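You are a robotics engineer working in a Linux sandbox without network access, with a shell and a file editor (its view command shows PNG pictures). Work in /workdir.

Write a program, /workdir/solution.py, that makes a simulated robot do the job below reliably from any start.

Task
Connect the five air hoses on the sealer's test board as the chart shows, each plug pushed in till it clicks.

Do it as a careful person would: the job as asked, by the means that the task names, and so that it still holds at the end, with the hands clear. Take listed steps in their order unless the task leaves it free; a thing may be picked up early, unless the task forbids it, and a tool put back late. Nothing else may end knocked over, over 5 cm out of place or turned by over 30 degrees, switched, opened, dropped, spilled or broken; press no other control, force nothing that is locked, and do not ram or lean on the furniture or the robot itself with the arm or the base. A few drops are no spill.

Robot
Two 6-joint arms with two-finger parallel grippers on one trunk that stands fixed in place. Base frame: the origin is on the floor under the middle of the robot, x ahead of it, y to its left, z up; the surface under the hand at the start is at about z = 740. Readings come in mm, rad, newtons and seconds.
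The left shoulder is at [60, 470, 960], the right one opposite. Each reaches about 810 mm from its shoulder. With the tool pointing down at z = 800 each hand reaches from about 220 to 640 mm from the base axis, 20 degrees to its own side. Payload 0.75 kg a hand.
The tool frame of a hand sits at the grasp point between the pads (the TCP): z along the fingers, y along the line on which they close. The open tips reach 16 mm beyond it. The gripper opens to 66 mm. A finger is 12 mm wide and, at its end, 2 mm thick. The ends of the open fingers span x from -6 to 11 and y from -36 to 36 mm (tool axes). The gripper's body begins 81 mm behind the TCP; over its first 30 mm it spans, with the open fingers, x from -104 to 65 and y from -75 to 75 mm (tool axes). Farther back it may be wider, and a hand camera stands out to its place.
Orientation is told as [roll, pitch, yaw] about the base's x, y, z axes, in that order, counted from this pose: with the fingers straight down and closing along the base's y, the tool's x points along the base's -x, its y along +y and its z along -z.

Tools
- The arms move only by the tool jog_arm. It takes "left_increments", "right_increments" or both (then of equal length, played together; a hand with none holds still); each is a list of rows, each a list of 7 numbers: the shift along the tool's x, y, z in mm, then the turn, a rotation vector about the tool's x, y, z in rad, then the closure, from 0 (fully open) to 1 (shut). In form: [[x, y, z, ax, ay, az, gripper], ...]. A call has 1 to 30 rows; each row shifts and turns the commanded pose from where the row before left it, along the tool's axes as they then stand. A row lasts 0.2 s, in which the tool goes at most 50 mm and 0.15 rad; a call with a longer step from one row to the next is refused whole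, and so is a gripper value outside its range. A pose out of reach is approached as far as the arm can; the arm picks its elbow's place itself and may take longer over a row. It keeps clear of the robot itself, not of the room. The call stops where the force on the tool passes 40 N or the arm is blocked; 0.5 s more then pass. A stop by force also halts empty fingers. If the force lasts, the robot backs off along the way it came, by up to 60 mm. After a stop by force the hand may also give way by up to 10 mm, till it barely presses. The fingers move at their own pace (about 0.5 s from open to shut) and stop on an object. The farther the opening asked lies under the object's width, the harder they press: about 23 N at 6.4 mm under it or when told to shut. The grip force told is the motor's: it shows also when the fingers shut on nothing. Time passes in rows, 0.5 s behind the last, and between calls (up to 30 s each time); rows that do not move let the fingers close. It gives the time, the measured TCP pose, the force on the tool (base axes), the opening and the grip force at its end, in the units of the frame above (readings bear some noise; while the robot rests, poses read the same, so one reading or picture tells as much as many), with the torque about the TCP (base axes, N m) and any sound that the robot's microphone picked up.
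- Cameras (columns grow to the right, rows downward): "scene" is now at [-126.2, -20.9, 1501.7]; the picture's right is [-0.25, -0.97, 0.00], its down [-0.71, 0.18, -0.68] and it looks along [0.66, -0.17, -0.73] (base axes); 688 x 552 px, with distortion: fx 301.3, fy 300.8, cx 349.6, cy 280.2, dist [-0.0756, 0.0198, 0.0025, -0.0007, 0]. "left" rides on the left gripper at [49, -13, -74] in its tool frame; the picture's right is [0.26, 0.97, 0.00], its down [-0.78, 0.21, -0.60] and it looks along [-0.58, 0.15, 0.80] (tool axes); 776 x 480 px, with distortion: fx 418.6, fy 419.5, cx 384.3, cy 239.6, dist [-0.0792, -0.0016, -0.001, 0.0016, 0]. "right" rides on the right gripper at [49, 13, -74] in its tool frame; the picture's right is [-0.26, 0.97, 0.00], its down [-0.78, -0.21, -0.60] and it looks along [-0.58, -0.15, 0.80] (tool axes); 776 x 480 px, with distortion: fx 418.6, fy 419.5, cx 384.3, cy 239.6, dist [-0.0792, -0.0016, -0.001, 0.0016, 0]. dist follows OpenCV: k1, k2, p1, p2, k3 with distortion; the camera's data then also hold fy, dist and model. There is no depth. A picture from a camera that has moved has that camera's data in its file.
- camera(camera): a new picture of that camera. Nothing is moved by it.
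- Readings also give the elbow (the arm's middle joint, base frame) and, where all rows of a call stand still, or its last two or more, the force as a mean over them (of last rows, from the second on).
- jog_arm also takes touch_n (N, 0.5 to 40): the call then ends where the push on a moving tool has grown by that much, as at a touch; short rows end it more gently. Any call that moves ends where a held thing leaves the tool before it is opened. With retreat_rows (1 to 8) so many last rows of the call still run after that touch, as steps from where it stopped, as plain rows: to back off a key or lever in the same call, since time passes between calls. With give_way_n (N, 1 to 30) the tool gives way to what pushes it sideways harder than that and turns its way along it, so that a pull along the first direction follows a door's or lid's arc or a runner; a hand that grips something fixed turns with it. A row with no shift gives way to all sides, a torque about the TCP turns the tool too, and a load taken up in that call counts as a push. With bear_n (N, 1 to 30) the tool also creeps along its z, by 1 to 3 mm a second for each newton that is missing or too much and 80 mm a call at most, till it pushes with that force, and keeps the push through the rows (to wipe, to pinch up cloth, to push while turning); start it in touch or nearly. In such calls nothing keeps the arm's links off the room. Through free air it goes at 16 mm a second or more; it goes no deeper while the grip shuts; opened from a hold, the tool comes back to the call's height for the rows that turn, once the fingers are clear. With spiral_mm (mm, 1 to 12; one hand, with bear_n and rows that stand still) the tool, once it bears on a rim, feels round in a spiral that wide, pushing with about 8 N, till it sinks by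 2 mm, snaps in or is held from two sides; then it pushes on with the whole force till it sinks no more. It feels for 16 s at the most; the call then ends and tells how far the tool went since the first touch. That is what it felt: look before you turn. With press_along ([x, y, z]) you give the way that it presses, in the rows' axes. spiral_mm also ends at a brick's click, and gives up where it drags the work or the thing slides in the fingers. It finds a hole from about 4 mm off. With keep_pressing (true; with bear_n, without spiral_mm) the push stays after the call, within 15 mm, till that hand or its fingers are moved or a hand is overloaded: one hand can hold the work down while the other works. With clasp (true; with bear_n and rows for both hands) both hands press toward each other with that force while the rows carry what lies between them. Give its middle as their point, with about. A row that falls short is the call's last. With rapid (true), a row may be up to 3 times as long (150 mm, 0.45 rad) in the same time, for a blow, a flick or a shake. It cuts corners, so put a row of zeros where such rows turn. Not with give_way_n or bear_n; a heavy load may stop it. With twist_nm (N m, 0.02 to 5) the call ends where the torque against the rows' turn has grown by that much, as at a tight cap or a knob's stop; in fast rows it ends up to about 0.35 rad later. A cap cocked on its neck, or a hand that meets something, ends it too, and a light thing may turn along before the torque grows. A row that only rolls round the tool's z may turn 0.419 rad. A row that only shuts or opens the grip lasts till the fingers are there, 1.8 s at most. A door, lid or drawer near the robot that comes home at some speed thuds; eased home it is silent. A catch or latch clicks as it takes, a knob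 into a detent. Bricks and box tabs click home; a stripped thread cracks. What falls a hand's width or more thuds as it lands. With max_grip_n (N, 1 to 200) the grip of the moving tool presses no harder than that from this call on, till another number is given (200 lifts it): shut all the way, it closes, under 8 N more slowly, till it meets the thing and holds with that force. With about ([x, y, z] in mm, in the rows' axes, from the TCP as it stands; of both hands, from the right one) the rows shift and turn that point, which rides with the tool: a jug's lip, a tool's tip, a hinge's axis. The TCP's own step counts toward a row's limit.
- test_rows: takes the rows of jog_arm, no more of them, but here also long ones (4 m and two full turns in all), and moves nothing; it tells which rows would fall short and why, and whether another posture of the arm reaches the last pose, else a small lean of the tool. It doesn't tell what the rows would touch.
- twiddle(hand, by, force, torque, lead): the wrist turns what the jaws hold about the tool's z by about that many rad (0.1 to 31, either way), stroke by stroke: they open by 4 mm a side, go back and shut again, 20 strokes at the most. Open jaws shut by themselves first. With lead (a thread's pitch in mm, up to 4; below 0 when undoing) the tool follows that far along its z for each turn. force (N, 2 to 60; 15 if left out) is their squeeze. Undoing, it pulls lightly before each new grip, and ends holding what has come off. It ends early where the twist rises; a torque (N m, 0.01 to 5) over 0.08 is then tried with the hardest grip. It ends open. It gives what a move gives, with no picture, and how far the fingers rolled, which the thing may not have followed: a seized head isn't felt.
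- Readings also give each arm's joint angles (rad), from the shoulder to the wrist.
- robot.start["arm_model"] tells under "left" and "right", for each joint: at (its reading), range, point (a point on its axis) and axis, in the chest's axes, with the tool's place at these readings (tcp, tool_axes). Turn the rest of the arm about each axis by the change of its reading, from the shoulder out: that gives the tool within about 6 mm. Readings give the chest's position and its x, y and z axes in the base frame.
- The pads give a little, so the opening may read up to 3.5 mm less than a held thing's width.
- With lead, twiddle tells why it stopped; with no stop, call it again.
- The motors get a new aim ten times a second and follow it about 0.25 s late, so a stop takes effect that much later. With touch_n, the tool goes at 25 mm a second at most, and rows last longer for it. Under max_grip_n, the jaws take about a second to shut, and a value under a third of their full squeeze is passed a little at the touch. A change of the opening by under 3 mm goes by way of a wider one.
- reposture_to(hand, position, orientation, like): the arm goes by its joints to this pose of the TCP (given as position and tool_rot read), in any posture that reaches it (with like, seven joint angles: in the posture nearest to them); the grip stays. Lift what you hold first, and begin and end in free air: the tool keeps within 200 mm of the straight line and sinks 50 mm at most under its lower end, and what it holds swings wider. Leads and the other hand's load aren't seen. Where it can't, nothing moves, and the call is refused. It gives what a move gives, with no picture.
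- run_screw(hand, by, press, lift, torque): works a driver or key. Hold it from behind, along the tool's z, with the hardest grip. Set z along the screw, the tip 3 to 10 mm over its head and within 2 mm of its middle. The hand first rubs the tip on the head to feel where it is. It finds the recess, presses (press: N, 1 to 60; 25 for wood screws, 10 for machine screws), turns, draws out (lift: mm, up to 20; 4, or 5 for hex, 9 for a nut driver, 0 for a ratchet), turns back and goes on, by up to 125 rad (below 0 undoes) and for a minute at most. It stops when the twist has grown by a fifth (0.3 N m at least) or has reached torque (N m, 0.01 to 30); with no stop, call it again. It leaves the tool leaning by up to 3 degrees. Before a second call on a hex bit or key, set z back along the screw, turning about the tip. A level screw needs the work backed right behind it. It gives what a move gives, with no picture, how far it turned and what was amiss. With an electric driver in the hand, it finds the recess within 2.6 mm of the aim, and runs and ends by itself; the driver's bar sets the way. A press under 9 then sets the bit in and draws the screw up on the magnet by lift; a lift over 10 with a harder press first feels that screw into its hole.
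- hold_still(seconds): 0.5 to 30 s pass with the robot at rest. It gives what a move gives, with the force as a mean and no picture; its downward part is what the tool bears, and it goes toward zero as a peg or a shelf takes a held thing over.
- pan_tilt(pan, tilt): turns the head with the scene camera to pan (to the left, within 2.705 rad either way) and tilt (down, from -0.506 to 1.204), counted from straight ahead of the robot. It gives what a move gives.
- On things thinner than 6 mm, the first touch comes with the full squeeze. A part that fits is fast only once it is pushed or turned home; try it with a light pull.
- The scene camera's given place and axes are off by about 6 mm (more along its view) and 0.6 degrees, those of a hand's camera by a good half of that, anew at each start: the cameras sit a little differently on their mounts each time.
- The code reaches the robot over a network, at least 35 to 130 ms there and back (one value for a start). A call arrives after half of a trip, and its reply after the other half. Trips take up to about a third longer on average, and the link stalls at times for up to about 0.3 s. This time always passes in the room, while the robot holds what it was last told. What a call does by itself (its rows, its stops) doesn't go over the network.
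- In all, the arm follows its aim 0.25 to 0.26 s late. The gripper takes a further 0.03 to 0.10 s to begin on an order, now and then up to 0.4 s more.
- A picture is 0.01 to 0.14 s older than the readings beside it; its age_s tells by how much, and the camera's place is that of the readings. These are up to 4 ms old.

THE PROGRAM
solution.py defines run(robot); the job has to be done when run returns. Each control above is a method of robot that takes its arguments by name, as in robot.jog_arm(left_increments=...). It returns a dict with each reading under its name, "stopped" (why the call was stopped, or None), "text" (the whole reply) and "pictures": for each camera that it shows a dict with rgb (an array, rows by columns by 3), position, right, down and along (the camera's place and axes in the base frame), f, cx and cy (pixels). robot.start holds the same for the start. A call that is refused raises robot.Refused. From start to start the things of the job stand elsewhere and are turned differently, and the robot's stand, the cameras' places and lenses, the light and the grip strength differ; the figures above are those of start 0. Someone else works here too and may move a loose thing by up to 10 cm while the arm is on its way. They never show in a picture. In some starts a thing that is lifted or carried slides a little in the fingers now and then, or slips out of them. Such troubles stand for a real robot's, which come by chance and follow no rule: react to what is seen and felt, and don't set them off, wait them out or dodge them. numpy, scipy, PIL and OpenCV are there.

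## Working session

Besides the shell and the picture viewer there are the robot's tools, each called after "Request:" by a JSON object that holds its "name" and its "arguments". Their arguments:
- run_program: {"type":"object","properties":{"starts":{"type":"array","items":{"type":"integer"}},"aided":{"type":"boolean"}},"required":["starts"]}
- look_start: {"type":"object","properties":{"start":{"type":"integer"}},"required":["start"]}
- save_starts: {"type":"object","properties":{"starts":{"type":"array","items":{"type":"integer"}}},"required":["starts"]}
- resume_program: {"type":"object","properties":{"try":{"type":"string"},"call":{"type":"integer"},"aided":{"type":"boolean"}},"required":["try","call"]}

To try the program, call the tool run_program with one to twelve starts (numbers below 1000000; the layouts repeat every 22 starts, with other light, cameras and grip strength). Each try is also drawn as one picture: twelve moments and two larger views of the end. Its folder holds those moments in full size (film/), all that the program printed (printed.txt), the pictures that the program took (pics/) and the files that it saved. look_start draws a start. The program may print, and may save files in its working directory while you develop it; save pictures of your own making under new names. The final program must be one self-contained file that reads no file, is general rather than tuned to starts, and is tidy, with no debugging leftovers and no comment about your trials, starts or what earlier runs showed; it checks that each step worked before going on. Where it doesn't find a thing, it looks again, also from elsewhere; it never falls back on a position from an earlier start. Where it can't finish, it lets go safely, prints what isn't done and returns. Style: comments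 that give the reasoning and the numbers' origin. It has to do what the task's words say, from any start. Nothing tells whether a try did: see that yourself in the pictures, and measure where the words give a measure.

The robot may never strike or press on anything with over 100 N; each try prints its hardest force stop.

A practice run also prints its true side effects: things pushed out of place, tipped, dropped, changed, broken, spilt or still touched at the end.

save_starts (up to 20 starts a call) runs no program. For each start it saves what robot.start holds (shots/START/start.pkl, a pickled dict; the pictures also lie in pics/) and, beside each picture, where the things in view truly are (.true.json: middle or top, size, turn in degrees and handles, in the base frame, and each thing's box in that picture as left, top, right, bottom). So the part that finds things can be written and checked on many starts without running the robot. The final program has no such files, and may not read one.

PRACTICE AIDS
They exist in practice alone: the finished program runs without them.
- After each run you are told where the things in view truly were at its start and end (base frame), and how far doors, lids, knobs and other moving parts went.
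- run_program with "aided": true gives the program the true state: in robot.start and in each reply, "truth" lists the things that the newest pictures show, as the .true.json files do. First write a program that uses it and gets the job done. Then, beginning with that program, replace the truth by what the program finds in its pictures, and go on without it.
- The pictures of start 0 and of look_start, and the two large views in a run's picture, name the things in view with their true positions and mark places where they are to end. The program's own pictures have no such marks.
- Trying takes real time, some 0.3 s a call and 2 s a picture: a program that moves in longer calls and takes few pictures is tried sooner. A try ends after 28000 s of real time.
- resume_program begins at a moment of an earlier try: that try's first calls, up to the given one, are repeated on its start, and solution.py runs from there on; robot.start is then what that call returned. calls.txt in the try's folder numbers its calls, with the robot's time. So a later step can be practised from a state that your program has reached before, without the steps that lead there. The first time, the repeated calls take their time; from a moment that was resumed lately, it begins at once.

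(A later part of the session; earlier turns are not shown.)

Request:
{"name": "run_program", "arguments": {"starts": [733634,562409,265850,480131,465700,171319,127892,796605,377572,772077,679348]}}

```text
start 733634: the program ran to its end; ended at 636 s after 422 calls; force stops 0; side effects: none; picture: runs/040_start733634/film.png
truly, at the start (base frame, mm): black air hose middle [381.0, -165.0, 744.0]; black hose plug middle [376.0, -17.0, 747.0], turned 117.0 degrees; black hose plug middle [386.0, -313.0, 747.0], turned 102.0 degrees; blue air hose middle [338.0, 79.0, 743.0]; blue hose plug middle [357.0, 256.0, 747.0], turned 94.0 degrees; blue hose plug middle [319.0, -98.0, 747.0], turned 117.0 degrees; red air hose middle [295.0, -382.0, 743.0]; red hose plug middle [283.0, -204.0, 747.0], turned 112.0 degrees; red hose plug middle [307.0, -560.0, 747.0], turned 114.0 degrees; yellow air hose middle [288.0, 145.0, 743.0]; yellow hose plug middle [316.0, 321.0, 747.0], turned 105.0 degrees; yellow hose plug middle [260.0, -31.0, 747.0], turned 92.0 degrees; green air hose middle [354.0, -409.0, 743.0]; green hose plug middle [339.0, -232.0, 747.0], turned 109.0 degrees; green hose plug middle [368.0, -587.0, 747.0], turned 112.0 degrees
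truly, at the end (base frame, mm): black air hose middle [557.0, -131.0, 873.0]; black hose plug middle [495.0, -130.0, 797.0], turned 2.0 degrees; black hose plug middle [595.0, -160.0, 803.0], turned -111.0 degrees; blue air hose middle [560.0, -3.0, 883.0]; blue hose plug middle [570.0, 50.0, 803.0], turned -6.0 degrees; blue hose plug middle [495.0, -50.0, 797.0], turned 171.0 degrees; red air hose middle [521.0, -13.0, 834.0]; red hose plug middle [495.0, -90.0, 797.0], turned 0.0 degrees; red hose plug middle [570.0, 100.0, 803.0], turned -160.0 degrees; yellow air hose middle [559.0, -260.0, 870.0]; yellow hose plug middle [570.0, -360.0, 803.0], turned 3.0 degrees; yellow hose plug middle [495.0, -170.0, 797.0], turned 179.0 degrees; green air hose middle [568.0, -250.0, 875.0]; green hose plug middle [495.0, -210.0, 797.0], turned -3.0 degrees; green hose plug middle [570.0, -310.0, 803.0], turned -148.0 degrees
All five hoses are connected.

start 562409: the program ran to its end; ended at 718 s after 471 calls; force stops 0; side effects: none; picture: runs/040_start562409/film.png
truly, at the start (base frame, mm): black air hose middle [340.0, -129.0, 744.0]; black hose plug middle [333.0, 19.0, 747.0], turned 118.0 degrees; black hose plug middle [347.0, -277.0, 747.0], turned 103.0 degrees; blue air hose middle [308.0, 158.0, 743.0]; blue hose plug middle [323.0, 336.0, 747.0], turned 95.0 degrees; blue hose plug middle [292.0, -19.0, 747.0], turned 118.0 degrees; red air hose middle [306.0, -397.0, 743.0]; red hose plug middle [303.0, -219.0, 747.0], turned 109.0 degrees; red hose plug middle [310.0, -575.0, 747.0], turned 111.0 degrees; yellow air hose middle [253.0, 160.0, 743.0]; yellow hose plug middle [275.0, 337.0, 747.0], turned 107.0 degrees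; yellow hose plug middle [230.0, -16.0, 747.0], turned 94.0 degrees; green air hose middle [235.0, -295.0, 743.0]; green hose plug middle [257.0, -119.0, 747.0], turned 97.0 degrees; air line chart middle [740.0, -137.0, 873.0], turned -94.0 degrees
truly, at the end (base frame, mm): black air hose middle [508.0, -81.0, 874.0]; black hose plug middle [445.0, -80.0, 797.0], turned -1.0 degrees; black hose plug middle [545.0, -110.0, 803.0], turned -111.0 degrees; blue air hose middle [514.0, 43.0, 880.0]; blue hose plug middle [520.0, 100.0, 803.0], turned -14.0 degrees; blue hose plug middle [445.0, 0.0, 797.0], turned -178.0 degrees; red air hose middle [474.0, 35.0, 846.0]; red hose plug middle [520.0, 150.0, 803.0], turned 39.0 degrees; red hose plug middle [445.0, -40.0, 797.0], turned 179.0 degrees; yellow air hose middle [504.0, -207.0, 873.0]; yellow hose plug middle [519.0, -310.0, 803.0], turned 35.0 degrees; yellow hose plug middle [445.0, -120.0, 797.0], turned 162.0 degrees; green air hose middle [516.0, -203.0, 879.0]; green hose plug middle [445.0, -160.0, 797.0], turned 19.0 degrees; green hose plug middle [520.0, -260.0, 803.0], turned 168.0 degrees
All five hoses are connected.

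start 265850: the program ran to its end; ended at 740 s after 498 calls; force stops 0; side effects: none; picture: runs/040_start265850/film.png
truly, at the start (base frame, mm): black air hose middle [381.0, -53.0, 744.0]; black hose plug middle [389.0, 95.0, 747.0], turned 112.0 degrees; black hose plug middle [372.0, -201.0, 747.0], turned 97.0 degrees; blue air hose middle [328.0, 120.0, 743.0]; blue hose plug middle [338.0, 297.0, 747.0], turned 97.0 degrees; blue hose plug middle [318.0, -58.0, 747.0], turned 120.0 degrees; red air hose middle [289.0, -312.0, 743.0]; red hose plug middle [298.0, -134.0, 747.0], turned 105.0 degrees; red hose plug middle [281.0, -490.0, 747.0], turned 107.0 degrees; yellow air hose middle [385.0, 165.0, 743.0]; yellow hose plug middle [412.0, 341.0, 747.0], turned 105.0 degrees; yellow hose plug middle [359.0, -11.0, 747.0], turned 93.0 degrees; green air hose middle [347.0, -285.0, 743.0]; green hose plug middle [350.0, -107.0, 747.0], turned 103.0 degrees; green hose plug middle [344.0, -463.0, 747.0], turned 106.0 degrees
truly, at the end (base frame, mm): black air hose middle [555.0, -60.0, 840.0]; black hose plug middle [595.0, -110.0, 803.0], turned -175.0 degrees; black hose plug middle [495.0, -79.0, 797.0], turned -176.0 degrees; blue air hose middle [570.0, 46.0, 873.0]; blue hose plug middle [570.0, 100.0, 803.0], turned 29.0 degrees; blue hose plug middle [495.0, 0.0, 797.0], turned 179.0 degrees; red air hose middle [527.0, 30.0, 845.0]; red hose plug middle [570.0, 150.0, 803.0], turned 81.0 degrees; red hose plug middle [495.0, -40.0, 797.0], turned 179.0 degrees; yellow air hose middle [556.0, -209.0, 872.0]; yellow hose plug middle [570.0, -310.0, 803.0], turned 0.0 degrees; yellow hose plug middle [495.0,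 -120.0, 797.0], turned -163.0 degrees; green air hose middle [566.0, -200.0, 878.0]; green hose plug middle [495.0, -160.0, 797.0], turned 1.0 degrees; green hose plug middle [570.0, -260.0, 803.0], turned -154.0 degrees
All five hoses are connected.

start 480131: the program ran to its end; ended at 652 s after 426 calls; force stops 0; side effects: none; picture: runs/040_start480131/film.png
truly, at the start (base frame, mm): black air hose middle [340.0, 88.0, 744.0]; black hose plug middle [356.0, 235.0, 747.0], turned 109.0 degrees; black hose plug middle [324.0, -59.0, 747.0], turned 94.0 degrees; blue air hose middle [284.0, 217.0, 743.0]; blue hose plug middle [293.0, 395.0, 747.0], turned 97.0 degrees; blue hose plug middle [276.0, 39.0, 747.0], turned 120.0 degrees; red air hose middle [304.0, -298.0, 743.0]; red hose plug middle [233.0, -135.0, 747.0], turned 164.0 degrees; red hose plug middle [365.0, -465.0, 747.0], turned 142.0 degrees; yellow air hose middle [230.0, 213.0, 743.0]; yellow hose plug middle [228.0, 391.0, 747.0], turned 114.0 degrees; yellow hose plug middle [231.0, 35.0, 747.0], turned 102.0 degrees; green air hose middle [257.0, -215.0, 743.0]; green hose plug middle [249.0, -37.0, 747.0], turned 109.0 degrees; green hose plug middle [265.0, -393.0, 747.0], turned 109.0 degrees
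truly, at the end (base frame, mm): black air hose middle [508.0, 18.0, 875.0]; black hose plug middle [545.0, -10.0, 803.0], turned 69.0 degrees; black hose plug middle [445.0, 20.0, 797.0], turned -178.0 degrees; blue air hose middle [509.0, 148.0, 884.0]; blue hose plug middle [520.0, 200.0, 803.0], turned -17.0 degrees; blue hose plug middle [445.0, 100.0, 797.0], turned 179.0 degrees; red air hose middle [473.0, 136.0, 832.0]; red hose plug middle [520.0, 250.0, 803.0], turned -18.0 degrees; red hose plug middle [445.0, 60.0, 797.0], turned -1.0 degrees; yellow air hose middle [508.0, -106.0, 870.0]; yellow hose plug middle [520.0, -210.0, 803.0], turned 37.0 degrees; yellow hose plug middle [445.0, -20.0, 797.0], turned 172.0 degrees; green air hose middle [518.0, -102.0, 876.0]; green hose plug middle [445.0, -60.0, 797.0], turned 13.0 degrees; green hose plug middle [520.0, -160.0, 803.0], turned -174.0 degrees
All five hoses are connected.

start 465700: the program ran to its end; ended at 667 s after 435 calls; force stops 0; side effects: none; picture: runs/040_start465700/film.png
truly, at the start (base frame, mm): black air hose middle [391.0, -67.0, 744.0]; black hose plug middle [408.0, 80.0, 747.0], turned 108.0 degrees; black hose plug middle [373.0, -213.0, 747.0], turned 93.0 degrees; blue air hose middle [379.0, 178.0, 743.0]; blue hose plug middle [379.0, 356.0, 747.0], turned 100.0 degrees; blue hose plug middle [379.0, 0.0, 747.0], turned 123.0 degrees; red air hose middle [268.0, -297.0, 743.0]; red hose plug middle [257.0, -120.0, 747.0], turned 111.0 degrees; red hose plug middle [278.0, -475.0, 747.0], turned 113.0 degrees; yellow air hose middle [315.0, 117.0, 743.0]; yellow hose plug middle [294.0, 294.0, 747.0], turned 121.0 degrees; yellow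 hose plug middle [336.0, -59.0, 747.0], turned 108.0 degrees; green air hose middle [324.0, -204.0, 743.0]; green hose plug middle [301.0, -28.0, 747.0], turned 112.0 degrees; green hose plug middle [348.0, -381.0, 747.0], turned 114.0 degrees
truly, at the end (base frame, mm): black air hose middle [557.0, -69.0, 866.0]; black hose plug middle [595.0, -110.0, 803.0], turned 113.0 degrees; black hose plug middle [495.0, -80.0, 797.0], turned -178.0 degrees; blue air hose middle [563.0, 44.0, 880.0]; blue hose plug middle [570.0, 100.0, 803.0], turned 36.0 degrees; blue hose plug middle [495.0, 0.0, 797.0], turned -179.0 degrees; red air hose middle [521.0, 37.0, 836.0]; red hose plug middle [569.0, 150.0, 803.0], turned 77.0 degrees; red hose plug middle [495.0, -40.0, 797.0], turned 179.0 degrees; yellow air hose middle [558.0, -207.0, 870.0]; yellow hose plug middle [570.0, -310.0, 803.0], turned 31.0 degrees; yellow hose plug middle [495.0, -120.0, 797.0], turned 177.0 degrees; green air hose middle [567.0, -198.0, 876.0]; green hose plug middle [495.0, -160.0, 797.0], turned -1.0 degrees; green hose plug middle [570.0, -260.0, 803.0], turned -177.0 degrees
All five hoses are connected.

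start 171319: the program ran to its end; ended at 717 s after 456 calls; force stops 0; side effects: none; picture: runs/040_start171319/film.png
truly, at the start (base frame, mm): black air hose middle [380.0, -47.0, 745.0]; black hose plug middle [352.0, 98.0, 752.0], turned 18.0 degrees; black hose plug middle [398.0, -193.0, 747.0], turned 140.0 degrees; blue air hose middle [402.0, 200.0, 743.0]; blue hose plug middle [442.0, 372.0, 747.0], turned -11.0 degrees; blue hose plug middle [314.0, 53.0, 748.0], turned 125.0 degrees; red air hose middle [373.0, -225.0, 743.0]; red hose plug middle [346.0, -49.0, 747.0], turned 116.0 degrees; red hose plug middle [399.0, -401.0, 747.0], turned 119.0 degrees; yellow air hose middle [287.0, 87.0, 743.0]; yellow hose plug middle [304.0, 265.0, 747.0], turned 109.0 degrees; yellow hose plug middle [270.0, -90.0, 747.0], turned 96.0 degrees; green air hose middle [347.0, -303.0, 743.0]; green hose plug middle [311.0, -129.0, 747.0], turned 116.0 degrees; green hose plug middle [383.0, -477.0, 747.0], turned 118.0 degrees
truly, at the end (base frame, mm): black air hose middle [558.0, -67.0, 865.0]; black hose plug middle [595.0, -109.0, 803.0], turned 118.0 degrees; black hose plug middle [495.0, -80.0, 797.0], turned 179.0 degrees; blue air hose middle [561.0, 43.0, 883.0]; blue hose plug middle [570.0, 100.0, 803.0], turned -69.0 degrees; blue hose plug middle [495.0, 0.0, 797.0], turned -117.0 degrees; red air hose middle [522.0, 38.0, 836.0]; red hose plug middle [571.0, 150.0, 803.0], turned 69.0 degrees; red hose plug middle [495.0, -40.0, 797.0], turned -179.0 degrees; yellow air hose middle [556.0, -206.0, 870.0]; yellow hose plug middle [570.0, -310.0, 803.0], turned 36.0 degrees; yellow hose plug middle [495.0,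 -120.0, 797.0], turned 177.0 degrees; green air hose middle [567.0, -201.0, 877.0]; green hose plug middle [495.0, -160.0, 797.0], turned -3.0 degrees; green hose plug middle [570.0, -260.0, 803.0], turned -175.0 degrees
All five hoses are connected.

start 127892: the program ran to its end; ended at 696 s after 437 calls; force stops 0; side effects: none; picture: runs/040_start127892/film.png
truly, at the start (base frame, mm): black air hose middle [337.0, 51.0, 744.0]; black hose plug middle [335.0, 199.0, 747.0], turned 116.0 degrees; black hose plug middle [339.0, -97.0, 747.0], turned 101.0 degrees; blue air hose middle [302.0, 266.0, 743.0]; blue hose plug middle [300.0, 444.0, 747.0], turned 100.0 degrees; blue hose plug middle [304.0, 88.0, 747.0], turned 124.0 degrees; red air hose middle [225.0, -235.0, 743.0]; red hose plug middle [218.0, -57.0, 747.0], turned 110.0 degrees; red hose plug middle [232.0, -413.0, 747.0], turned 112.0 degrees; yellow air hose middle [240.0, 268.0, 743.0]; yellow hose plug middle [233.0, 445.0, 747.0], turned 116.0 degrees; yellow hose plug middle [246.0, 90.0, 747.0], turned 104.0 degrees; green air hose middle [307.0, -222.0, 743.0]; green hose plug middle [266.0, -49.0, 747.0], turned 117.0 degrees; green hose plug middle [348.0, -396.0, 747.0], turned 120.0 degrees; air line chart middle [725.0, 74.0, 873.0], turned -91.0 degrees
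truly, at the end (base frame, mm): black air hose middle [505.0, 25.0, 871.0]; black hose plug middle [545.0, -10.0, 803.0], turned 127.0 degrees; black hose plug middle [445.0, 20.0, 797.0], turned 176.0 degrees; blue air hose middle [517.0, 144.0, 877.0]; blue hose plug middle [520.0, 200.0, 803.0], turned 7.0 degrees; blue hose plug middle [445.0, 100.0, 797.0], turned 177.0 degrees; red air hose middle [507.0, 146.0, 871.0]; red hose plug middle [445.0, 60.0, 797.0], turned 15.0 degrees; red hose plug middle [520.0, 250.0, 803.0], turned 139.0 degrees; yellow air hose middle [508.0, -107.0, 871.0]; yellow hose plug middle [520.0, -210.0, 803.0], turned 41.0 degrees; yellow hose plug middle [445.0, -20.0, 797.0], turned 161.0 degrees; green air hose middle [516.0, -107.0, 878.0]; green hose plug middle [445.0, -60.0, 797.0], turned -5.0 degrees; green hose plug middle [520.0, -160.0, 803.0], turned -175.0 degrees
blue hose to kicker UP: the plug does not lie where it was seen
All five hoses are connected.

start 796605: the program ran to its end; ended at 680 s after 438 calls; force stops 0; side effects: none; picture: runs/040_start796605/film.png
truly, at the start (base frame, mm): black air hose middle [340.0, 21.0, 744.0]; black hose plug middle [334.0, 169.0, 747.0], turned 118.0 degrees; black hose plug middle [346.0, -127.0, 747.0], turned 102.0 degrees; blue air hose middle [310.0, 284.0, 743.0]; blue hose plug middle [330.0, 461.0, 747.0], turned 93.0 degrees; blue hose plug middle [290.0, 107.0, 747.0], turned 116.0 degrees; red air hose middle [259.0, -231.0, 743.0]; red hose plug middle [235.0, -54.0, 747.0], turned 116.0 degrees; red hose plug middle [282.0, -407.0, 747.0], turned 117.0 degrees; yellow air hose middle [241.0, 228.0, 743.0]; yellow hose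 plug middle [244.0, 406.0, 747.0], turned 113.0 degrees; yellow hose plug middle [237.0, 50.0, 747.0], turned 100.0 degrees; green air hose middle [284.0, -142.0, 743.0]; green hose plug middle [315.0, 33.0, 747.0], turned 81.0 degrees; green hose plug middle [251.0, -317.0, 747.0], turned -168.0 degrees; air line chart middle [740.0, 67.0, 873.0], turned -95.0 degrees
truly, at the end (base frame, mm): black air hose middle [506.0, 84.0, 862.0]; black hose plug middle [545.0, 40.0, 803.0], turned 147.0 degrees; black hose plug middle [445.0, 70.0, 797.0], turned -173.0 degrees; blue air hose middle [516.0, 194.0, 878.0]; blue hose plug middle [520.0, 250.0, 803.0], turned -20.0 degrees; blue hose plug middle [445.0, 150.0, 797.0], turned 178.0 degrees; red air hose middle [506.0, 197.0, 871.0]; red hose plug middle [445.0, 110.0, 797.0], turned 19.0 degrees; red hose plug middle [520.0, 300.0, 803.0], turned 130.0 degrees; yellow air hose middle [505.0, -59.0, 875.0]; yellow hose plug middle [520.0, -160.0, 803.0], turned 12.0 degrees; yellow hose plug middle [445.0, 30.0, 797.0], turned 162.0 degrees; green air hose middle [512.0, -59.0, 881.0]; green hose plug middle [445.0, -10.0, 797.0], turned -2.0 degrees; green hose plug middle [520.0, -110.0, 803.0], turned 144.0 degrees
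All five hoses are connected.

start 377572: the program ran to its end; ended at 639 s after 423 calls; force stops 0; side effects: none; picture: runs/040_start377572/film.png
truly, at the start (base frame, mm): black air hose middle [483.0, -72.0, 749.0]; black hose plug middle [562.0, 51.0, 755.0], turned 142.0 degrees; black hose plug middle [431.0, -210.0, 747.0], turned -17.0 degrees; blue air hose middle [414.0, 70.0, 743.0]; blue hose plug middle [429.0, 247.0, 747.0], turned 102.0 degrees; blue hose plug middle [401.0, -107.0, 747.0], turned 119.0 degrees; red air hose middle [315.0, -352.0, 743.0]; red hose plug middle [314.0, -174.0, 747.0], turned 108.0 degrees; red hose plug middle [317.0, -530.0, 747.0], turned 110.0 degrees; yellow air hose middle [352.0, 146.0, 743.0]; yellow hose plug middle [358.0, 324.0, 747.0], turned 112.0 degrees; yellow hose plug middle [347.0, -32.0, 747.0], turned 100.0 degrees; green air hose middle [405.0, -355.0, 743.0]; green hose plug middle [367.0, -181.0, 747.0], turned 117.0 degrees; green hose plug middle [444.0, -529.0, 747.0], turned 119.0 degrees
truly, at the end (base frame, mm): black air hose middle [605.0, -123.0, 871.0]; black hose plug middle [645.0, -160.0, 803.0], turned 82.0 degrees; black hose plug middle [545.0, -130.0, 797.0], turned -129.0 degrees; blue air hose middle [614.0, -9.0, 880.0]; blue hose plug middle [620.0, 50.0, 803.0], turned -28.0 degrees; blue hose plug middle [545.0, -50.0, 797.0], turned 179.0 degrees; red air hose middle [567.0, -9.0, 830.0]; red hose plug middle [545.0, -90.0, 797.0], turned -3.0 degrees; red hose plug middle [620.0, 100.0, 803.0], turned 178.0 degrees; yellow air hose middle [607.0, -262.0, 872.0]; yellow hose plug middle [620.0, -360.0, 803.0], turned -19.0 degrees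; yellow hose plug middle [545.0, -170.0, 797.0], turned -171.0 degrees; green air hose middle [615.0, -249.0, 878.0]; green hose plug middle [545.0, -210.0, 797.0], turned -1.0 degrees; green hose plug middle [620.0, -310.0, 803.0], turned 166.0 degrees
All five hoses are connected.

start 772077: the program ran to its end; ended at 946 s after 605 calls; force stops 0; side effects: none; picture: runs/040_start772077/film.png
truly, at the start (base frame, mm): black air hose middle [320.0, -9.0, 744.0]; black hose plug middle [327.0, 139.0, 747.0], turned -3.0 degrees; black hose plug middle [301.0, -155.0, 747.0], turned 171.0 degrees; blue air hose middle [327.0, 200.0, 743.0]; blue hose plug middle [357.0, 375.0, 747.0], turned 89.0 degrees; blue hose plug middle [298.0, 24.0, 747.0], turned 115.0 degrees; red air hose middle [229.0, -237.0, 743.0]; red hose plug middle [235.0, -59.0, 747.0], turned 94.0 degrees; red hose plug middle [221.0, -415.0, 747.0], turned 108.0 degrees; yellow air hose middle [257.0, 262.0, 743.0]; yellow hose plug middle [286.0, 438.0, 747.0], turned 104.0 degrees; yellow hose plug middle [228.0, 86.0, 747.0], turned 92.0 degrees; green air hose middle [325.0, -221.0, 750.0]; green hose plug middle [257.0, -57.0, 748.0], turned -145.0 degrees; green hose plug middle [367.0, -393.0, 747.0], turned 7.0 degrees; air line chart middle [756.0, -128.0, 873.0], turned -91.0 degrees
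truly, at the end (base frame, mm): black air hose middle [482.0, -64.0, 845.0]; black hose plug middle [445.0, -30.0, 797.0], turned 38.0 degrees; black hose plug middle [545.0, -60.0, 803.0], turned 44.0 degrees; blue air hose middle [479.0, 59.0, 846.0]; blue hose plug middle [445.0, 50.0, 797.0], turned -21.0 degrees; blue hose plug middle [520.0, 150.0, 803.0], turned -132.0 degrees; red air hose middle [509.0, 97.0, 869.0]; red hose plug middle [445.0, 10.0, 797.0], turned 7.0 degrees; red hose plug middle [520.0, 200.0, 803.0], turned 146.0 degrees; yellow air hose middle [474.0, -144.0, 844.0]; yellow hose plug middle [445.0, -70.0, 797.0], turned -7.0 degrees; yellow hose plug middle [520.0, -260.0, 803.0], turned 142.0 degrees; green air hose middle [518.0, -142.0, 871.0]; green hose plug middle [520.0, -210.0, 803.0], turned 52.0 degrees; green hose plug middle [445.0, -110.0, 797.0], turned -148.0 degrees
black hose to valve P: another hose has come along
black hose to valve P: another hose has come along
black hose to valve P: another hose has come along
All five hoses are connected.

start 679348: the program ran to its end; ended at 678 s after 431 calls; force stops 0; side effects: none; picture: runs/040_start679348/film.png
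truly, at the start (base frame, mm): black air hose middle [344.0, -85.0, 744.0]; black hose plug middle [348.0, 63.0, 747.0], turned 113.0 degrees; black hose plug middle [339.0, -233.0, 747.0], turned 98.0 degrees; blue air hose middle [299.0, 263.0, 745.0]; blue hose plug middle [292.0, 441.0, 747.0], turned 3.0 degrees; blue hose plug middle [295.0, 85.0, 747.0], turned 178.0 degrees; red air hose middle [233.0, -279.0, 743.0]; red hose plug middle [219.0, -102.0, 747.0], turned 113.0 degrees; red hose plug middle [249.0, -456.0, 747.0], turned 115.0 degrees; yellow air hose middle [290.0, 244.0, 743.0]; yellow hose plug middle [339.0, 415.0, 747.0], turned 117.0 degrees; yellow hose plug middle [239.0, 74.0, 747.0], turned 99.0 degrees; green air hose middle [305.0, -227.0, 743.0]; green hose plug middle [284.0, -50.0, 747.0], turned 111.0 degrees; green hose plug middle [326.0, -403.0, 747.0], turned 114.0 degrees; air line chart middle [751.0, -27.0, 873.0], turned -94.0 degrees
truly, at the end (base frame, mm): black air hose middle [507.0, -32.0, 875.0]; black hose plug middle [445.0, -30.0, 797.0], turned 2.0 degrees; black hose plug middle [545.0, -60.0, 803.0], turned -111.0 degrees; blue air hose middle [517.0, 93.0, 878.0]; blue hose plug middle [520.0, 150.0, 803.0], turned 16.0 degrees; blue hose plug middle [445.0, 50.0, 797.0], turned 148.0 degrees; red air hose middle [507.0, 95.0, 872.0]; red hose plug middle [445.0, 10.0, 797.0], turned 36.0 degrees; red hose plug middle [520.0, 200.0, 803.0], turned 115.0 degrees; yellow air hose middle [477.0, -148.0, 843.0]; yellow hose plug middle [445.0, -70.0, 797.0], turned -13.0 degrees; yellow hose plug middle [520.0, -260.0, 803.0], turned 166.0 degrees; green air hose middle [513.0, -154.0, 880.0]; green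 hose plug middle [445.0, -110.0, 797.0], turned -2.0 degrees; green hose plug middle [520.0, -210.0, 803.0], turned -173.0 degrees
All five hoses are connected.
```

Request:
{"name": "run_program", "arguments": {"starts": [297737,327460,278577,105834,118925,290746,809749,633200,860527,778974,112221]}}

```text
start 297737: the program ran to its end; ended at 683 s after 444 calls; force stops 0; side effects: none; picture: runs/041_start297737/film.png
truly, at the start (base frame, mm): black air hose middle [335.0, -231.0, 744.0]; black hose plug middle [351.0, -84.0, 747.0], turned 109.0 degrees; black hose plug middle [318.0, -378.0, 747.0], turned 67.0 degrees; blue air hose middle [312.0, 111.0, 743.0]; blue hose plug middle [326.0, 288.0, 747.0], turned 95.0 degrees; blue hose plug middle [296.0, -67.0, 747.0], turned 118.0 degrees; red air hose middle [308.0, -421.0, 743.0]; red hose plug middle [256.0, -251.0, 747.0], turned 125.0 degrees; red hose plug middle [361.0, -591.0, 747.0], turned 127.0 degrees; yellow air hose middle [239.0, 36.0, 743.0]; yellow hose plug middle [268.0, 211.0, 747.0], turned 104.0 degrees; green air hose middle [368.0, -435.0, 744.0]; green hose plug middle [307.0, -268.0, 747.0], turned -75.0 degrees; green hose plug middle [433.0, -601.0, 747.0], turned 125.0 degrees; air line chart middle [729.0, -227.0, 873.0], turned -91.0 degrees
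truly, at the end (base frame, mm): black air hose middle [508.0, -126.0, 871.0]; black hose plug middle [445.0, -130.0, 797.0], turned -3.0 degrees; black hose plug middle [545.0, -160.0, 803.0], turned -88.0 degrees; blue air hose middle [508.0, -5.0, 883.0]; blue hose plug middle [520.0, 50.0, 803.0], turned 32.0 degrees; blue hose plug middle [445.0, -50.0, 797.0], turned 179.0 degrees; red air hose middle [469.0, -15.0, 838.0]; red hose plug middle [445.0, -90.0, 797.0], turned -1.0 degrees; red hose plug middle [519.0, 100.0, 803.0], turned -170.0 degrees; yellow air hose middle [509.0, -259.0, 870.0]; yellow hose plug middle [520.0, -360.0, 803.0], turned 23.0 degrees; yellow hose plug middle [445.0, -170.0, 797.0], turned 162.0 degrees; green air hose middle [519.0, -252.0, 875.0]; green hose plug middle [445.0, -210.0, 797.0], turned 12.0 degrees; green hose plug middle [520.0, -310.0, 803.0], turned -175.0 degrees
All five hoses are connected.

start 327460: the program ran to its end; ended at 686 s after 437 calls; force stops 0; side effects: none; picture: runs/041_start327460/film.png
truly, at the start (base frame, mm): black air hose middle [369.0, 0.0, 744.0]; black hose plug middle [365.0, 148.0, 747.0], turned 114.0 degrees; black hose plug middle [373.0, -148.0, 747.0], turned 101.0 degrees; blue air hose middle [358.0, 210.0, 743.0]; blue hose plug middle [365.0, 388.0, 747.0], turned 98.0 degrees; blue hose plug middle [350.0, 33.0, 747.0], turned 119.0 degrees; red air hose middle [267.0, -260.0, 743.0]; red hose plug middle [272.0, -82.0, 747.0], turned 106.0 degrees; red hose plug middle [263.0, -438.0, 747.0], turned 108.0 degrees; yellow air hose middle [265.0, 212.0, 743.0]; yellow hose plug middle [266.0, 390.0, 747.0], turned 114.0 degrees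; yellow hose plug middle [265.0, 34.0, 747.0], turned 101.0 degrees; green air hose middle [360.0, -207.0, 743.0]; green hose plug middle [357.0, -29.0, 747.0], turned 105.0 degrees; green hose plug middle [363.0, -385.0, 747.0], turned 108.0 degrees; air line chart middle [762.0, -134.0, 873.0], turned -92.0 degrees
truly, at the end (base frame, mm): black air hose middle [555.0, -24.0, 870.0]; black hose plug middle [595.0, -60.0, 803.0], turned 116.0 degrees; black hose plug middle [495.0, -30.0, 797.0], turned -178.0 degrees; blue air hose middle [564.0, 94.0, 880.0]; blue hose plug middle [570.0, 150.0, 803.0], turned -26.0 degrees; blue hose plug middle [495.0, 50.0, 797.0], turned 177.0 degrees; red air hose middle [522.0, 85.0, 844.0]; red hose plug middle [570.0, 200.0, 803.0], turned 53.0 degrees; red hose plug middle [495.0, 10.0, 797.0], turned 179.0 degrees; yellow air hose middle [556.0, -159.0, 871.0]; yellow hose plug middle [570.0, -260.0, 803.0], turned 4.0 degrees; yellow hose plug middle [495.0, -70.0, 797.0], turned -180.0 degrees; green air hose middle [566.0, -152.0, 878.0]; green hose plug middle [495.0, -110.0, 797.0], turned -1.0 degrees; green hose plug middle [570.0, -210.0, 803.0], turned -148.0 degrees
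All five hoses are connected.

start 278577: the program ran to its end; ended at 662 s after 433 calls; force stops 0; side effects: none; picture: runs/041_start278577/film.png
truly, at the start (base frame, mm): black air hose middle [396.0, -159.0, 744.0]; black hose plug middle [388.0, -11.0, 747.0], turned 118.0 degrees; black hose plug middle [404.0, -306.0, 747.0], turned 103.0 degrees; blue air hose middle [361.0, 66.0, 743.0]; blue hose plug middle [361.0, 244.0, 747.0], turned 90.0 degrees; blue hose plug middle [363.0, -112.0, 747.0], turned 115.0 degrees; red air hose middle [366.0, -414.0, 743.0]; red hose plug middle [311.0, -245.0, 747.0], turned 126.0 degrees; red hose plug middle [423.0, -583.0, 747.0], turned 128.0 degrees; yellow air hose middle [379.0, 136.0, 745.0]; yellow hose plug middle [427.0, 304.0, 747.0], turned -3.0 degrees; yellow hose plug middle [308.0, -27.0, 747.0], turned 162.0 degrees; green air hose middle [317.0, -340.0, 743.0]; green hose plug middle [263.0, -170.0, 747.0], turned 122.0 degrees; green hose plug middle [371.0, -509.0, 747.0], turned 124.0 degrees
truly, at the end (base frame, mm): black air hose middle [558.0, -132.0, 873.0]; black hose plug middle [495.0, -130.0, 797.0], turned -3.0 degrees; black hose plug middle [595.0, -160.0, 803.0], turned -113.0 degrees; blue air hose middle [562.0, -18.0, 880.0]; blue hose plug middle [570.0, 50.0, 803.0], turned -62.0 degrees; blue hose plug middle [495.0, -50.0, 797.0], turned 173.0 degrees; red air hose middle [519.0, -11.0, 831.0]; red hose plug middle [495.0, -90.0, 797.0], turned 2.0 degrees; red hose plug middle [570.0, 100.0, 803.0], turned -162.0 degrees; yellow air hose middle [557.0, -261.0, 872.0]; yellow hose plug middle [570.0, -360.0, 803.0], turned 1.0 degrees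; yellow hose plug middle [495.0, -170.0, 797.0], turned 179.0 degrees; green air hose middle [566.0, -254.0, 878.0]; green hose plug middle [495.0, -210.0, 797.0], turned -3.0 degrees; green hose plug middle [570.0, -310.0, 803.0], turned -166.0 degrees
All five hoses are connected.

start 105834: the program ran to its end; ended at 693 s after 444 calls; force stops 0; side effects: none; picture: runs/041_start105834/film.png
truly, at the start (base frame, mm): black air hose middle [397.0, -66.0, 744.0]; black hose plug middle [386.0, 82.0, 747.0], turned 119.0 degrees; black hose plug middle [408.0, -213.0, 747.0], turned 104.0 degrees; blue air hose middle [327.0, 171.0, 743.0]; blue hose plug middle [321.0, 348.0, 747.0], turned 102.0 degrees; blue hose plug middle [333.0, -7.0, 747.0], turned 125.0 degrees; red air hose middle [275.0, -353.0, 743.0]; red hose plug middle [282.0, -175.0, 747.0], turned 106.0 degrees; red hose plug middle [269.0, -531.0, 747.0], turned 108.0 degrees; yellow air hose middle [292.0, 156.0, 743.0]; yellow hose plug middle [282.0, 334.0, 747.0], turned 117.0 degrees; yellow hose plug middle [302.0, -22.0, 747.0], turned 105.0 degrees; green air hose middle [350.0, -304.0, 743.0]; green hose plug middle [342.0, -126.0, 747.0], turned 107.0 degrees; green hose plug middle [358.0, -482.0, 747.0], turned 109.0 degrees
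truly, at the end (base frame, mm): black air hose middle [555.0, -67.0, 865.0]; black hose plug middle [595.0, -110.0, 803.0], turned 151.0 degrees; black hose plug middle [495.0, -80.0, 797.0], turned 179.0 degrees; blue air hose middle [563.0, 45.0, 881.0]; blue hose plug middle [570.0, 100.0, 803.0], turned 35.0 degrees; blue hose plug middle [495.0, 0.0, 797.0], turned 178.0 degrees; red air hose middle [522.0, 38.0, 837.0]; red hose plug middle [570.0, 150.0, 803.0], turned 62.0 degrees; red hose plug middle [495.0, -40.0, 797.0], turned -179.0 degrees; yellow air hose middle [555.0, -211.0, 873.0]; yellow hose plug middle [570.0, -310.0, 803.0], turned -5.0 degrees; yellow hose plug middle [495.0, -120.0, 797.0], turned -178.0 degrees; green air hose middle [564.0, -199.0, 879.0]; green hose plug middle [495.0, -160.0, 797.0], turned 0.0 degrees; green hose plug middle [570.0, -260.0, 803.0], turned -176.0 degrees
All five hoses are connected.

start 118925: the program ran to its end; ended at 699 s after 437 calls; force stops 0; side effects: none; picture: runs/041_start118925/film.png
truly, at the start (base frame, mm): black air hose middle [315.0, 109.0, 744.0]; black hose plug middle [311.0, 257.0, 747.0], turned 117.0 degrees; black hose plug middle [319.0, -39.0, 747.0], turned 101.0 degrees; blue air hose middle [279.0, 266.0, 743.0]; blue hose plug middle [274.0, 444.0, 747.0], turned 101.0 degrees; blue hose plug middle [284.0, 88.0, 747.0], turned 124.0 degrees; red air hose middle [241.0, -180.0, 743.0]; red hose plug middle [257.0, -3.0, 747.0], turned 103.0 degrees; red hose plug middle [226.0, -358.0, 747.0], turned 105.0 degrees; yellow hose plug middle [220.0, 351.0, 747.0], turned 113.0 degrees; green air hose middle [307.0, -152.0, 743.0];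 green hose plug middle [292.0, 26.0, 747.0], turned 109.0 degrees; green hose plug middle [323.0, -329.0, 747.0], turned 112.0 degrees
truly, at the end (base frame, mm): black air hose middle [502.0, 75.0, 873.0]; black hose plug middle [545.0, 40.0, 803.0], turned 104.0 degrees; black hose plug middle [445.0, 70.0, 797.0], turned -163.0 degrees; blue air hose middle [517.0, 191.0, 876.0]; blue hose plug middle [520.0, 250.0, 803.0], turned 31.0 degrees; blue hose plug middle [445.0, 150.0, 797.0], turned 178.0 degrees; red air hose middle [507.0, 195.0, 871.0]; red hose plug middle [445.0, 110.0, 797.0], turned 19.0 degrees; red hose plug middle [520.0, 300.0, 803.0], turned 124.0 degrees; yellow air hose middle [505.0, -57.0, 872.0]; yellow hose plug middle [520.0, -160.0, 803.0], turned 38.0 degrees; yellow hose plug middle [445.0, 30.0, 797.0], turned 162.0 degrees; green air hose middle [514.0, -49.0, 879.0]; green hose plug middle [445.0, -10.0, 797.0], turned -3.0 degrees; green hose plug middle [520.0, -110.0, 803.0], turned 176.0 degrees
All five hoses are connected.

start 290746: the program ran to its end; ended at 708 s after 449 calls; force stops 0; side effects: none; picture: runs/041_start290746/film.png
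truly, at the start (base frame, mm): black air hose middle [351.0, -142.0, 744.0]; black hose plug middle [346.0, 6.0, 747.0], turned 119.0 degrees; black hose plug middle [357.0, -290.0, 747.0], turned 87.0 degrees; blue air hose middle [332.0, 119.0, 743.0]; blue hose plug middle [348.0, 296.0, 747.0], turned 94.0 degrees; blue hose plug middle [315.0, -58.0, 747.0], turned 118.0 degrees; red air hose middle [262.0, -383.0, 743.0]; red hose plug middle [341.0, -225.0, 747.0], turned 36.0 degrees; red hose plug middle [234.0, -553.0, 747.0], turned 141.0 degrees; yellow air hose middle [259.0, 203.0, 743.0]; yellow hose plug middle [287.0, 379.0, 747.0], turned 105.0 degrees; yellow hose plug middle [231.0, 27.0, 747.0], turned 92.0 degrees; green air hose middle [293.0, -297.0, 745.0]; green hose plug middle [256.0, -123.0, 747.0], turned 143.0 degrees; green hose plug middle [326.0, -472.0, 747.0], turned 81.0 degrees
truly, at the end (base frame, mm): black air hose middle [508.0, -87.0, 875.0]; black hose plug middle [445.0, -80.0, 797.0], turned 1.0 degrees; black hose plug middle [545.0, -110.0, 803.0], turned -140.0 degrees; blue air hose middle [511.0, 47.0, 882.0]; blue hose plug middle [520.0, 100.0, 803.0], turned -1.0 degrees; blue hose plug middle [445.0, 0.0, 797.0], turned -177.0 degrees; red air hose middle [471.0, 36.0, 843.0]; red hose plug middle [445.0, -40.0, 797.0], turned -1.0 degrees; red hose plug middle [520.0, 150.0, 803.0], turned -161.0 degrees; yellow air hose middle [509.0, -208.0, 871.0]; yellow hose plug middle [521.0, -310.0, 803.0], turned 37.0 degrees; yellow hose plug middle [445.0, -120.0, 797.0], turned 162.0 degrees; green air hose middle [517.0, -202.0, 877.0]; green hose plug middle [445.0, -160.0, 797.0], turned 3.0 degrees;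 green hose plug middle [520.0, -260.0, 803.0], turned -173.0 degrees
All five hoses are connected.

start 809749: the program ran to its end; ended at 749 s after 540 calls; force stops 0; side effects: none; picture: runs/041_start809749/film.png
truly, at the start (base frame, mm): black air hose middle [377.0, -160.0, 744.0]; black hose plug middle [383.0, -12.0, 747.0], turned 113.0 degrees; black hose plug middle [372.0, -308.0, 747.0], turned 98.0 degrees; blue air hose middle [384.0, 185.0, 743.0]; blue hose plug middle [423.0, 359.0, 747.0], turned 87.0 degrees; blue hose plug middle [343.0, 12.0, 747.0], turned 110.0 degrees; red air hose middle [346.0, -310.0, 743.0]; red hose plug middle [296.0, -140.0, 747.0], turned 96.0 degrees; red hose plug middle [394.0, -481.0, 747.0], turned 107.0 degrees; yellow air hose middle [324.0, 120.0, 743.0]; yellow hose plug middle [370.0, 292.0, 747.0], turned 99.0 degrees; yellow hose plug middle [278.0, -52.0, 747.0], turned 86.0 degrees; green air hose middle [321.0, -317.0, 745.0]; green hose plug middle [356.0, -143.0, 747.0], turned 172.0 degrees; green hose plug middle [310.0, -492.0, 747.0], turned 8.0 degrees
truly, at the end (base frame, mm): black air hose middle [556.0, -81.0, 875.0]; black hose plug middle [495.0, -80.0, 797.0], turned -3.0 degrees; black hose plug middle [595.0, -109.0, 803.0], turned -112.0 degrees; blue air hose middle [556.0, 58.0, 885.0]; blue hose plug middle [570.0, 100.0, 803.0], turned -2.0 degrees; blue hose plug middle [495.0, 0.0, 797.0], turned -180.0 degrees; red air hose middle [522.0, 38.0, 832.0]; red hose plug middle [571.0, 150.0, 804.0], turned 51.0 degrees; red hose plug middle [495.0, -40.0, 797.0], turned 177.0 degrees; yellow air hose middle [555.0, -210.0, 873.0]; yellow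 hose plug middle [570.0, -310.0, 803.0], turned 17.0 degrees; yellow hose plug middle [495.0, -120.0, 797.0], turned 177.0 degrees; green air hose middle [566.0, -202.0, 880.0]; green hose plug middle [495.0, -160.0, 797.0], turned -18.0 degrees; green hose plug middle [570.0, -260.0, 803.0], turned -131.0 degrees
All five hoses are connected.

start 633200: the program ran to its end; ended at 709 s after 455 calls; force stops 0; side effects: none; picture: runs/041_start633200/film.png
truly, at the start (base frame, mm): black air hose middle [348.0, -55.0, 744.0]; black hose plug middle [357.0, 93.0, 747.0], turned 111.0 degrees; black hose plug middle [339.0, -202.0, 747.0], turned 96.0 degrees; blue air hose middle [304.0, 219.0, 743.0]; blue hose plug middle [300.0, 397.0, 747.0], turned 101.0 degrees; blue hose plug middle [307.0, 41.0, 747.0], turned 124.0 degrees; red air hose middle [303.0, -284.0, 744.0]; red hose plug middle [248.0, -115.0, 747.0], turned 13.0 degrees; red hose plug middle [351.0, -454.0, 747.0], turned -173.0 degrees; yellow air hose middle [216.0, 170.0, 743.0]; yellow hose plug middle [222.0, -8.0, 747.0], turned 103.0 degrees; green air hose middle [301.0, -280.0, 744.0]; green hose plug middle [291.0, -103.0, 747.0], turned 12.0 degrees; green hose plug middle [309.0, -457.0, 747.0], turned -169.0 degrees; air line chart middle [723.0, -52.0, 873.0], turned -85.0 degrees
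truly, at the end (base frame, mm): black air hose middle [507.0, -35.0, 875.0]; black hose plug middle [445.0, -30.0, 797.0], turned -3.0 degrees; black hose plug middle [545.0, -60.0, 803.0], turned -120.0 degrees; blue air hose middle [516.0, 90.0, 877.0]; blue hose plug middle [520.0, 150.0, 803.0], turned -22.0 degrees; blue hose plug middle [445.0, 50.0, 797.0], turned -179.0 degrees; red air hose middle [472.0, 85.0, 844.0]; red hose plug middle [519.0, 200.0, 803.0], turned 44.0 degrees; red hose plug middle [444.0, 10.0, 797.0], turned -176.0 degrees; yellow air hose middle [506.0, -156.0, 872.0]; yellow hose plug middle [520.0, -260.0, 803.0], turned 63.0 degrees; yellow hose plug middle [445.0, -70.0, 797.0], turned 162.0 degrees; green air hose middle [516.0, -152.0, 878.0]; green hose plug middle [445.0, -110.0, 797.0], turned 16.0 degrees; green hose plug middle [520.0, -210.0, 803.0], turned 179.0 degrees
black hose to regulator OUT: the plug does not lie where it was seen
All five hoses are connected.

start 860527: the program ran to its end; ended at 705 s after 444 calls; force stops 0; side effects: none; picture: runs/041_start860527/film.png
truly, at the start (base frame, mm): black air hose middle [345.0, -71.0, 744.0]; black hose plug middle [381.0, 73.0, 747.0], turned 25.0 degrees; black hose plug middle [302.0, -212.0, 747.0], turned 164.0 degrees; blue air hose middle [354.0, 234.0, 743.0]; blue hose plug middle [362.0, 412.0, 747.0], turned 97.0 degrees; blue hose plug middle [346.0, 56.0, 747.0], turned 121.0 degrees; red air hose middle [292.0, -178.0, 743.0]; red hose plug middle [318.0, -2.0, 747.0], turned 97.0 degrees; red hose plug middle [268.0, -355.0, 747.0], turned 100.0 degrees; yellow air hose middle [281.0, 192.0, 743.0]; yellow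 hose plug middle [291.0, 370.0, 747.0], turned 111.0 degrees; yellow hose plug middle [271.0, 14.0, 747.0], turned 98.0 degrees; green air hose middle [341.0, -272.0, 744.0]; green hose plug middle [254.0, -120.0, 747.0], turned 37.0 degrees; green hose plug middle [390.0, -442.0, 747.0], turned -168.0 degrees
truly, at the end (base frame, mm): black air hose middle [555.0, -33.0, 875.0]; black hose plug middle [495.0, -30.0, 797.0], turned -3.0 degrees; black hose plug middle [595.0, -60.0, 803.0], turned -116.0 degrees; blue air hose middle [565.0, 92.0, 878.0]; blue hose plug middle [570.0, 150.0, 803.0], turned 20.0 degrees; blue hose plug middle [495.0, 50.0, 798.0], turned -179.0 degrees; red air hose middle [556.0, 98.0, 872.0]; red hose plug middle [495.0, 10.0, 797.0], turned 0.0 degrees; red hose plug middle [570.0, 200.0, 803.0], turned 163.0 degrees; yellow air hose middle [559.0, -157.0, 869.0]; yellow hose plug middle [570.0, -260.0, 803.0], turned 47.0 degrees; yellow hose plug middle [495.0, -70.0, 797.0], turned 180.0 degrees; green air hose middle [568.0, -128.0, 842.0]; green hose plug middle [569.0, -210.0, 803.0], turned 166.0 degrees; green hose plug middle [495.0, -110.0, 797.0], turned -165.0 degrees
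All five hoses are connected.

start 778974: the program ran to its end; ended at 678 s after 429 calls; force stops 0; side effects: none; picture: runs/041_start778974/film.png
truly, at the start (base frame, mm): black air hose middle [452.0, -95.0, 744.0]; black hose plug middle [447.0, 53.0, 747.0], turned 117.0 degrees; black hose plug middle [459.0, -243.0, 747.0], turned 106.0 degrees; blue air hose middle [437.0, 111.0, 743.0]; blue hose plug middle [503.0, 274.0, 747.0], turned 43.0 degrees; blue hose plug middle [399.0, -62.0, 747.0], turned 101.0 degrees; red air hose middle [346.0, -362.0, 743.0]; red hose plug middle [347.0, -184.0, 747.0], turned 108.0 degrees; red hose plug middle [345.0, -540.0, 747.0], turned 110.0 degrees; yellow air hose middle [328.0, 55.0, 743.0]; yellow hose plug middle [318.0, 233.0, 747.0], turned 117.0 degrees; yellow hose plug middle [338.0, -123.0, 747.0], turned 105.0 degrees; green air hose middle [446.0, -365.0, 743.0]; green hose plug middle [400.0, -193.0, 747.0], turned 125.0 degrees; green hose plug middle [503.0, -532.0, 747.0], turned 140.0 degrees
truly, at the end (base frame, mm): black air hose middle [605.0, -121.0, 868.0]; black hose plug middle [645.0, -160.0, 803.0], turned 132.0 degrees; black hose plug middle [545.0, -130.0, 797.0], turned 178.0 degrees; blue air hose middle [616.0, -8.0, 878.0]; blue hose plug middle [620.0, 50.0, 803.0], turned -15.0 degrees; blue hose plug middle [545.0, -50.0, 797.0], turned 158.0 degrees; red air hose middle [570.0, -10.0, 831.0]; red hose plug middle [545.0, -90.0, 797.0], turned -1.0 degrees; red hose plug middle [620.0, 100.0, 803.0], turned -161.0 degrees; yellow air hose middle [609.0, -256.0, 868.0]; yellow hose plug middle [620.0, -360.0, 803.0], turned 36.0 degrees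; yellow hose plug middle [545.0, -170.0, 797.0], turned -180.0 degrees; green air hose middle [620.0, -249.0, 873.0]; green hose plug middle [545.0, -210.0, 797.0], turned -3.0 degrees; green hose plug middle [620.0, -310.0, 803.0], turned -158.0 degrees
All five hoses are connected.

start 112221: the program ran to its end; ended at 728 s after 470 calls; force stops 1, the hardest at 40 N; side effects: none; picture: runs/041_start112221/film.png
truly, at the start (base frame, mm): black air hose middle [355.0, -5.0, 744.0]; black hose plug middle [358.0, 143.0, 747.0], turned 114.0 degrees; black hose plug middle [352.0, -153.0, 747.0], turned 99.0 degrees; blue air hose middle [255.0, 113.0, 745.0]; blue hose plug middle [313.0, 276.0, 747.0], turned 156.0 degrees; blue hose plug middle [281.0, -49.0, 747.0], turned 34.0 degrees; red air hose middle [229.0, -320.0, 743.0]; red hose plug middle [234.0, -143.0, 747.0], turned 107.0 degrees; red hose plug middle [226.0, -498.0, 747.0], turned 109.0 degrees; yellow air hose middle [283.0, 173.0, 743.0]; yellow hose plug middle [254.0, 347.0, 747.0], turned 87.0 degrees; yellow hose plug middle [314.0, 0.0, 747.0], turned 77.0 degrees; green air hose middle [335.0, -377.0, 743.0]; green hose plug middle [292.0, -204.0, 747.0], turned 118.0 degrees; green hose plug middle [379.0, -549.0, 747.0], turned 121.0 degrees; air line chart middle [722.0, -50.0, 873.0], turned -92.0 degrees
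truly, at the end (base frame, mm): black air hose middle [516.0, -66.0, 858.0]; black hose plug middle [545.0, -110.0, 803.0], turned 98.0 degrees; black hose plug middle [445.0, -80.0, 797.0], turned -177.0 degrees; blue air hose middle [522.0, 24.0, 854.0]; blue hose plug middle [445.0, 0.0, 797.0], turned -17.0 degrees; blue hose plug middle [520.0, 100.0, 803.0], turned 81.0 degrees; red air hose middle [475.0, 16.0, 840.0]; red hose plug middle [445.0, -40.0, 797.0], turned 1.0 degrees; red hose plug middle [520.0, 149.0, 803.0], turned -146.0 degrees; yellow air hose middle [479.0, -182.0, 849.0]; yellow hose plug middle [520.0, -310.0, 803.0], turned 20.0 degrees; yellow hose plug middle [445.0, -118.0, 798.0], turned -179.0 degrees; green air hose middle [516.0, -199.0, 877.0]; green hose plug middle [445.0, -160.0, 797.0], turned 2.0 degrees; green hose plug middle [520.0, -260.0, 803.0], turned 176.0 degrees
red hose: the right arm was stopped: stopped in row 1 (right hand): the force on the tool passed its limit at 40 N (the readings are from after the stop); the commanded pose is now the measured one
All five hoses are connected.
```

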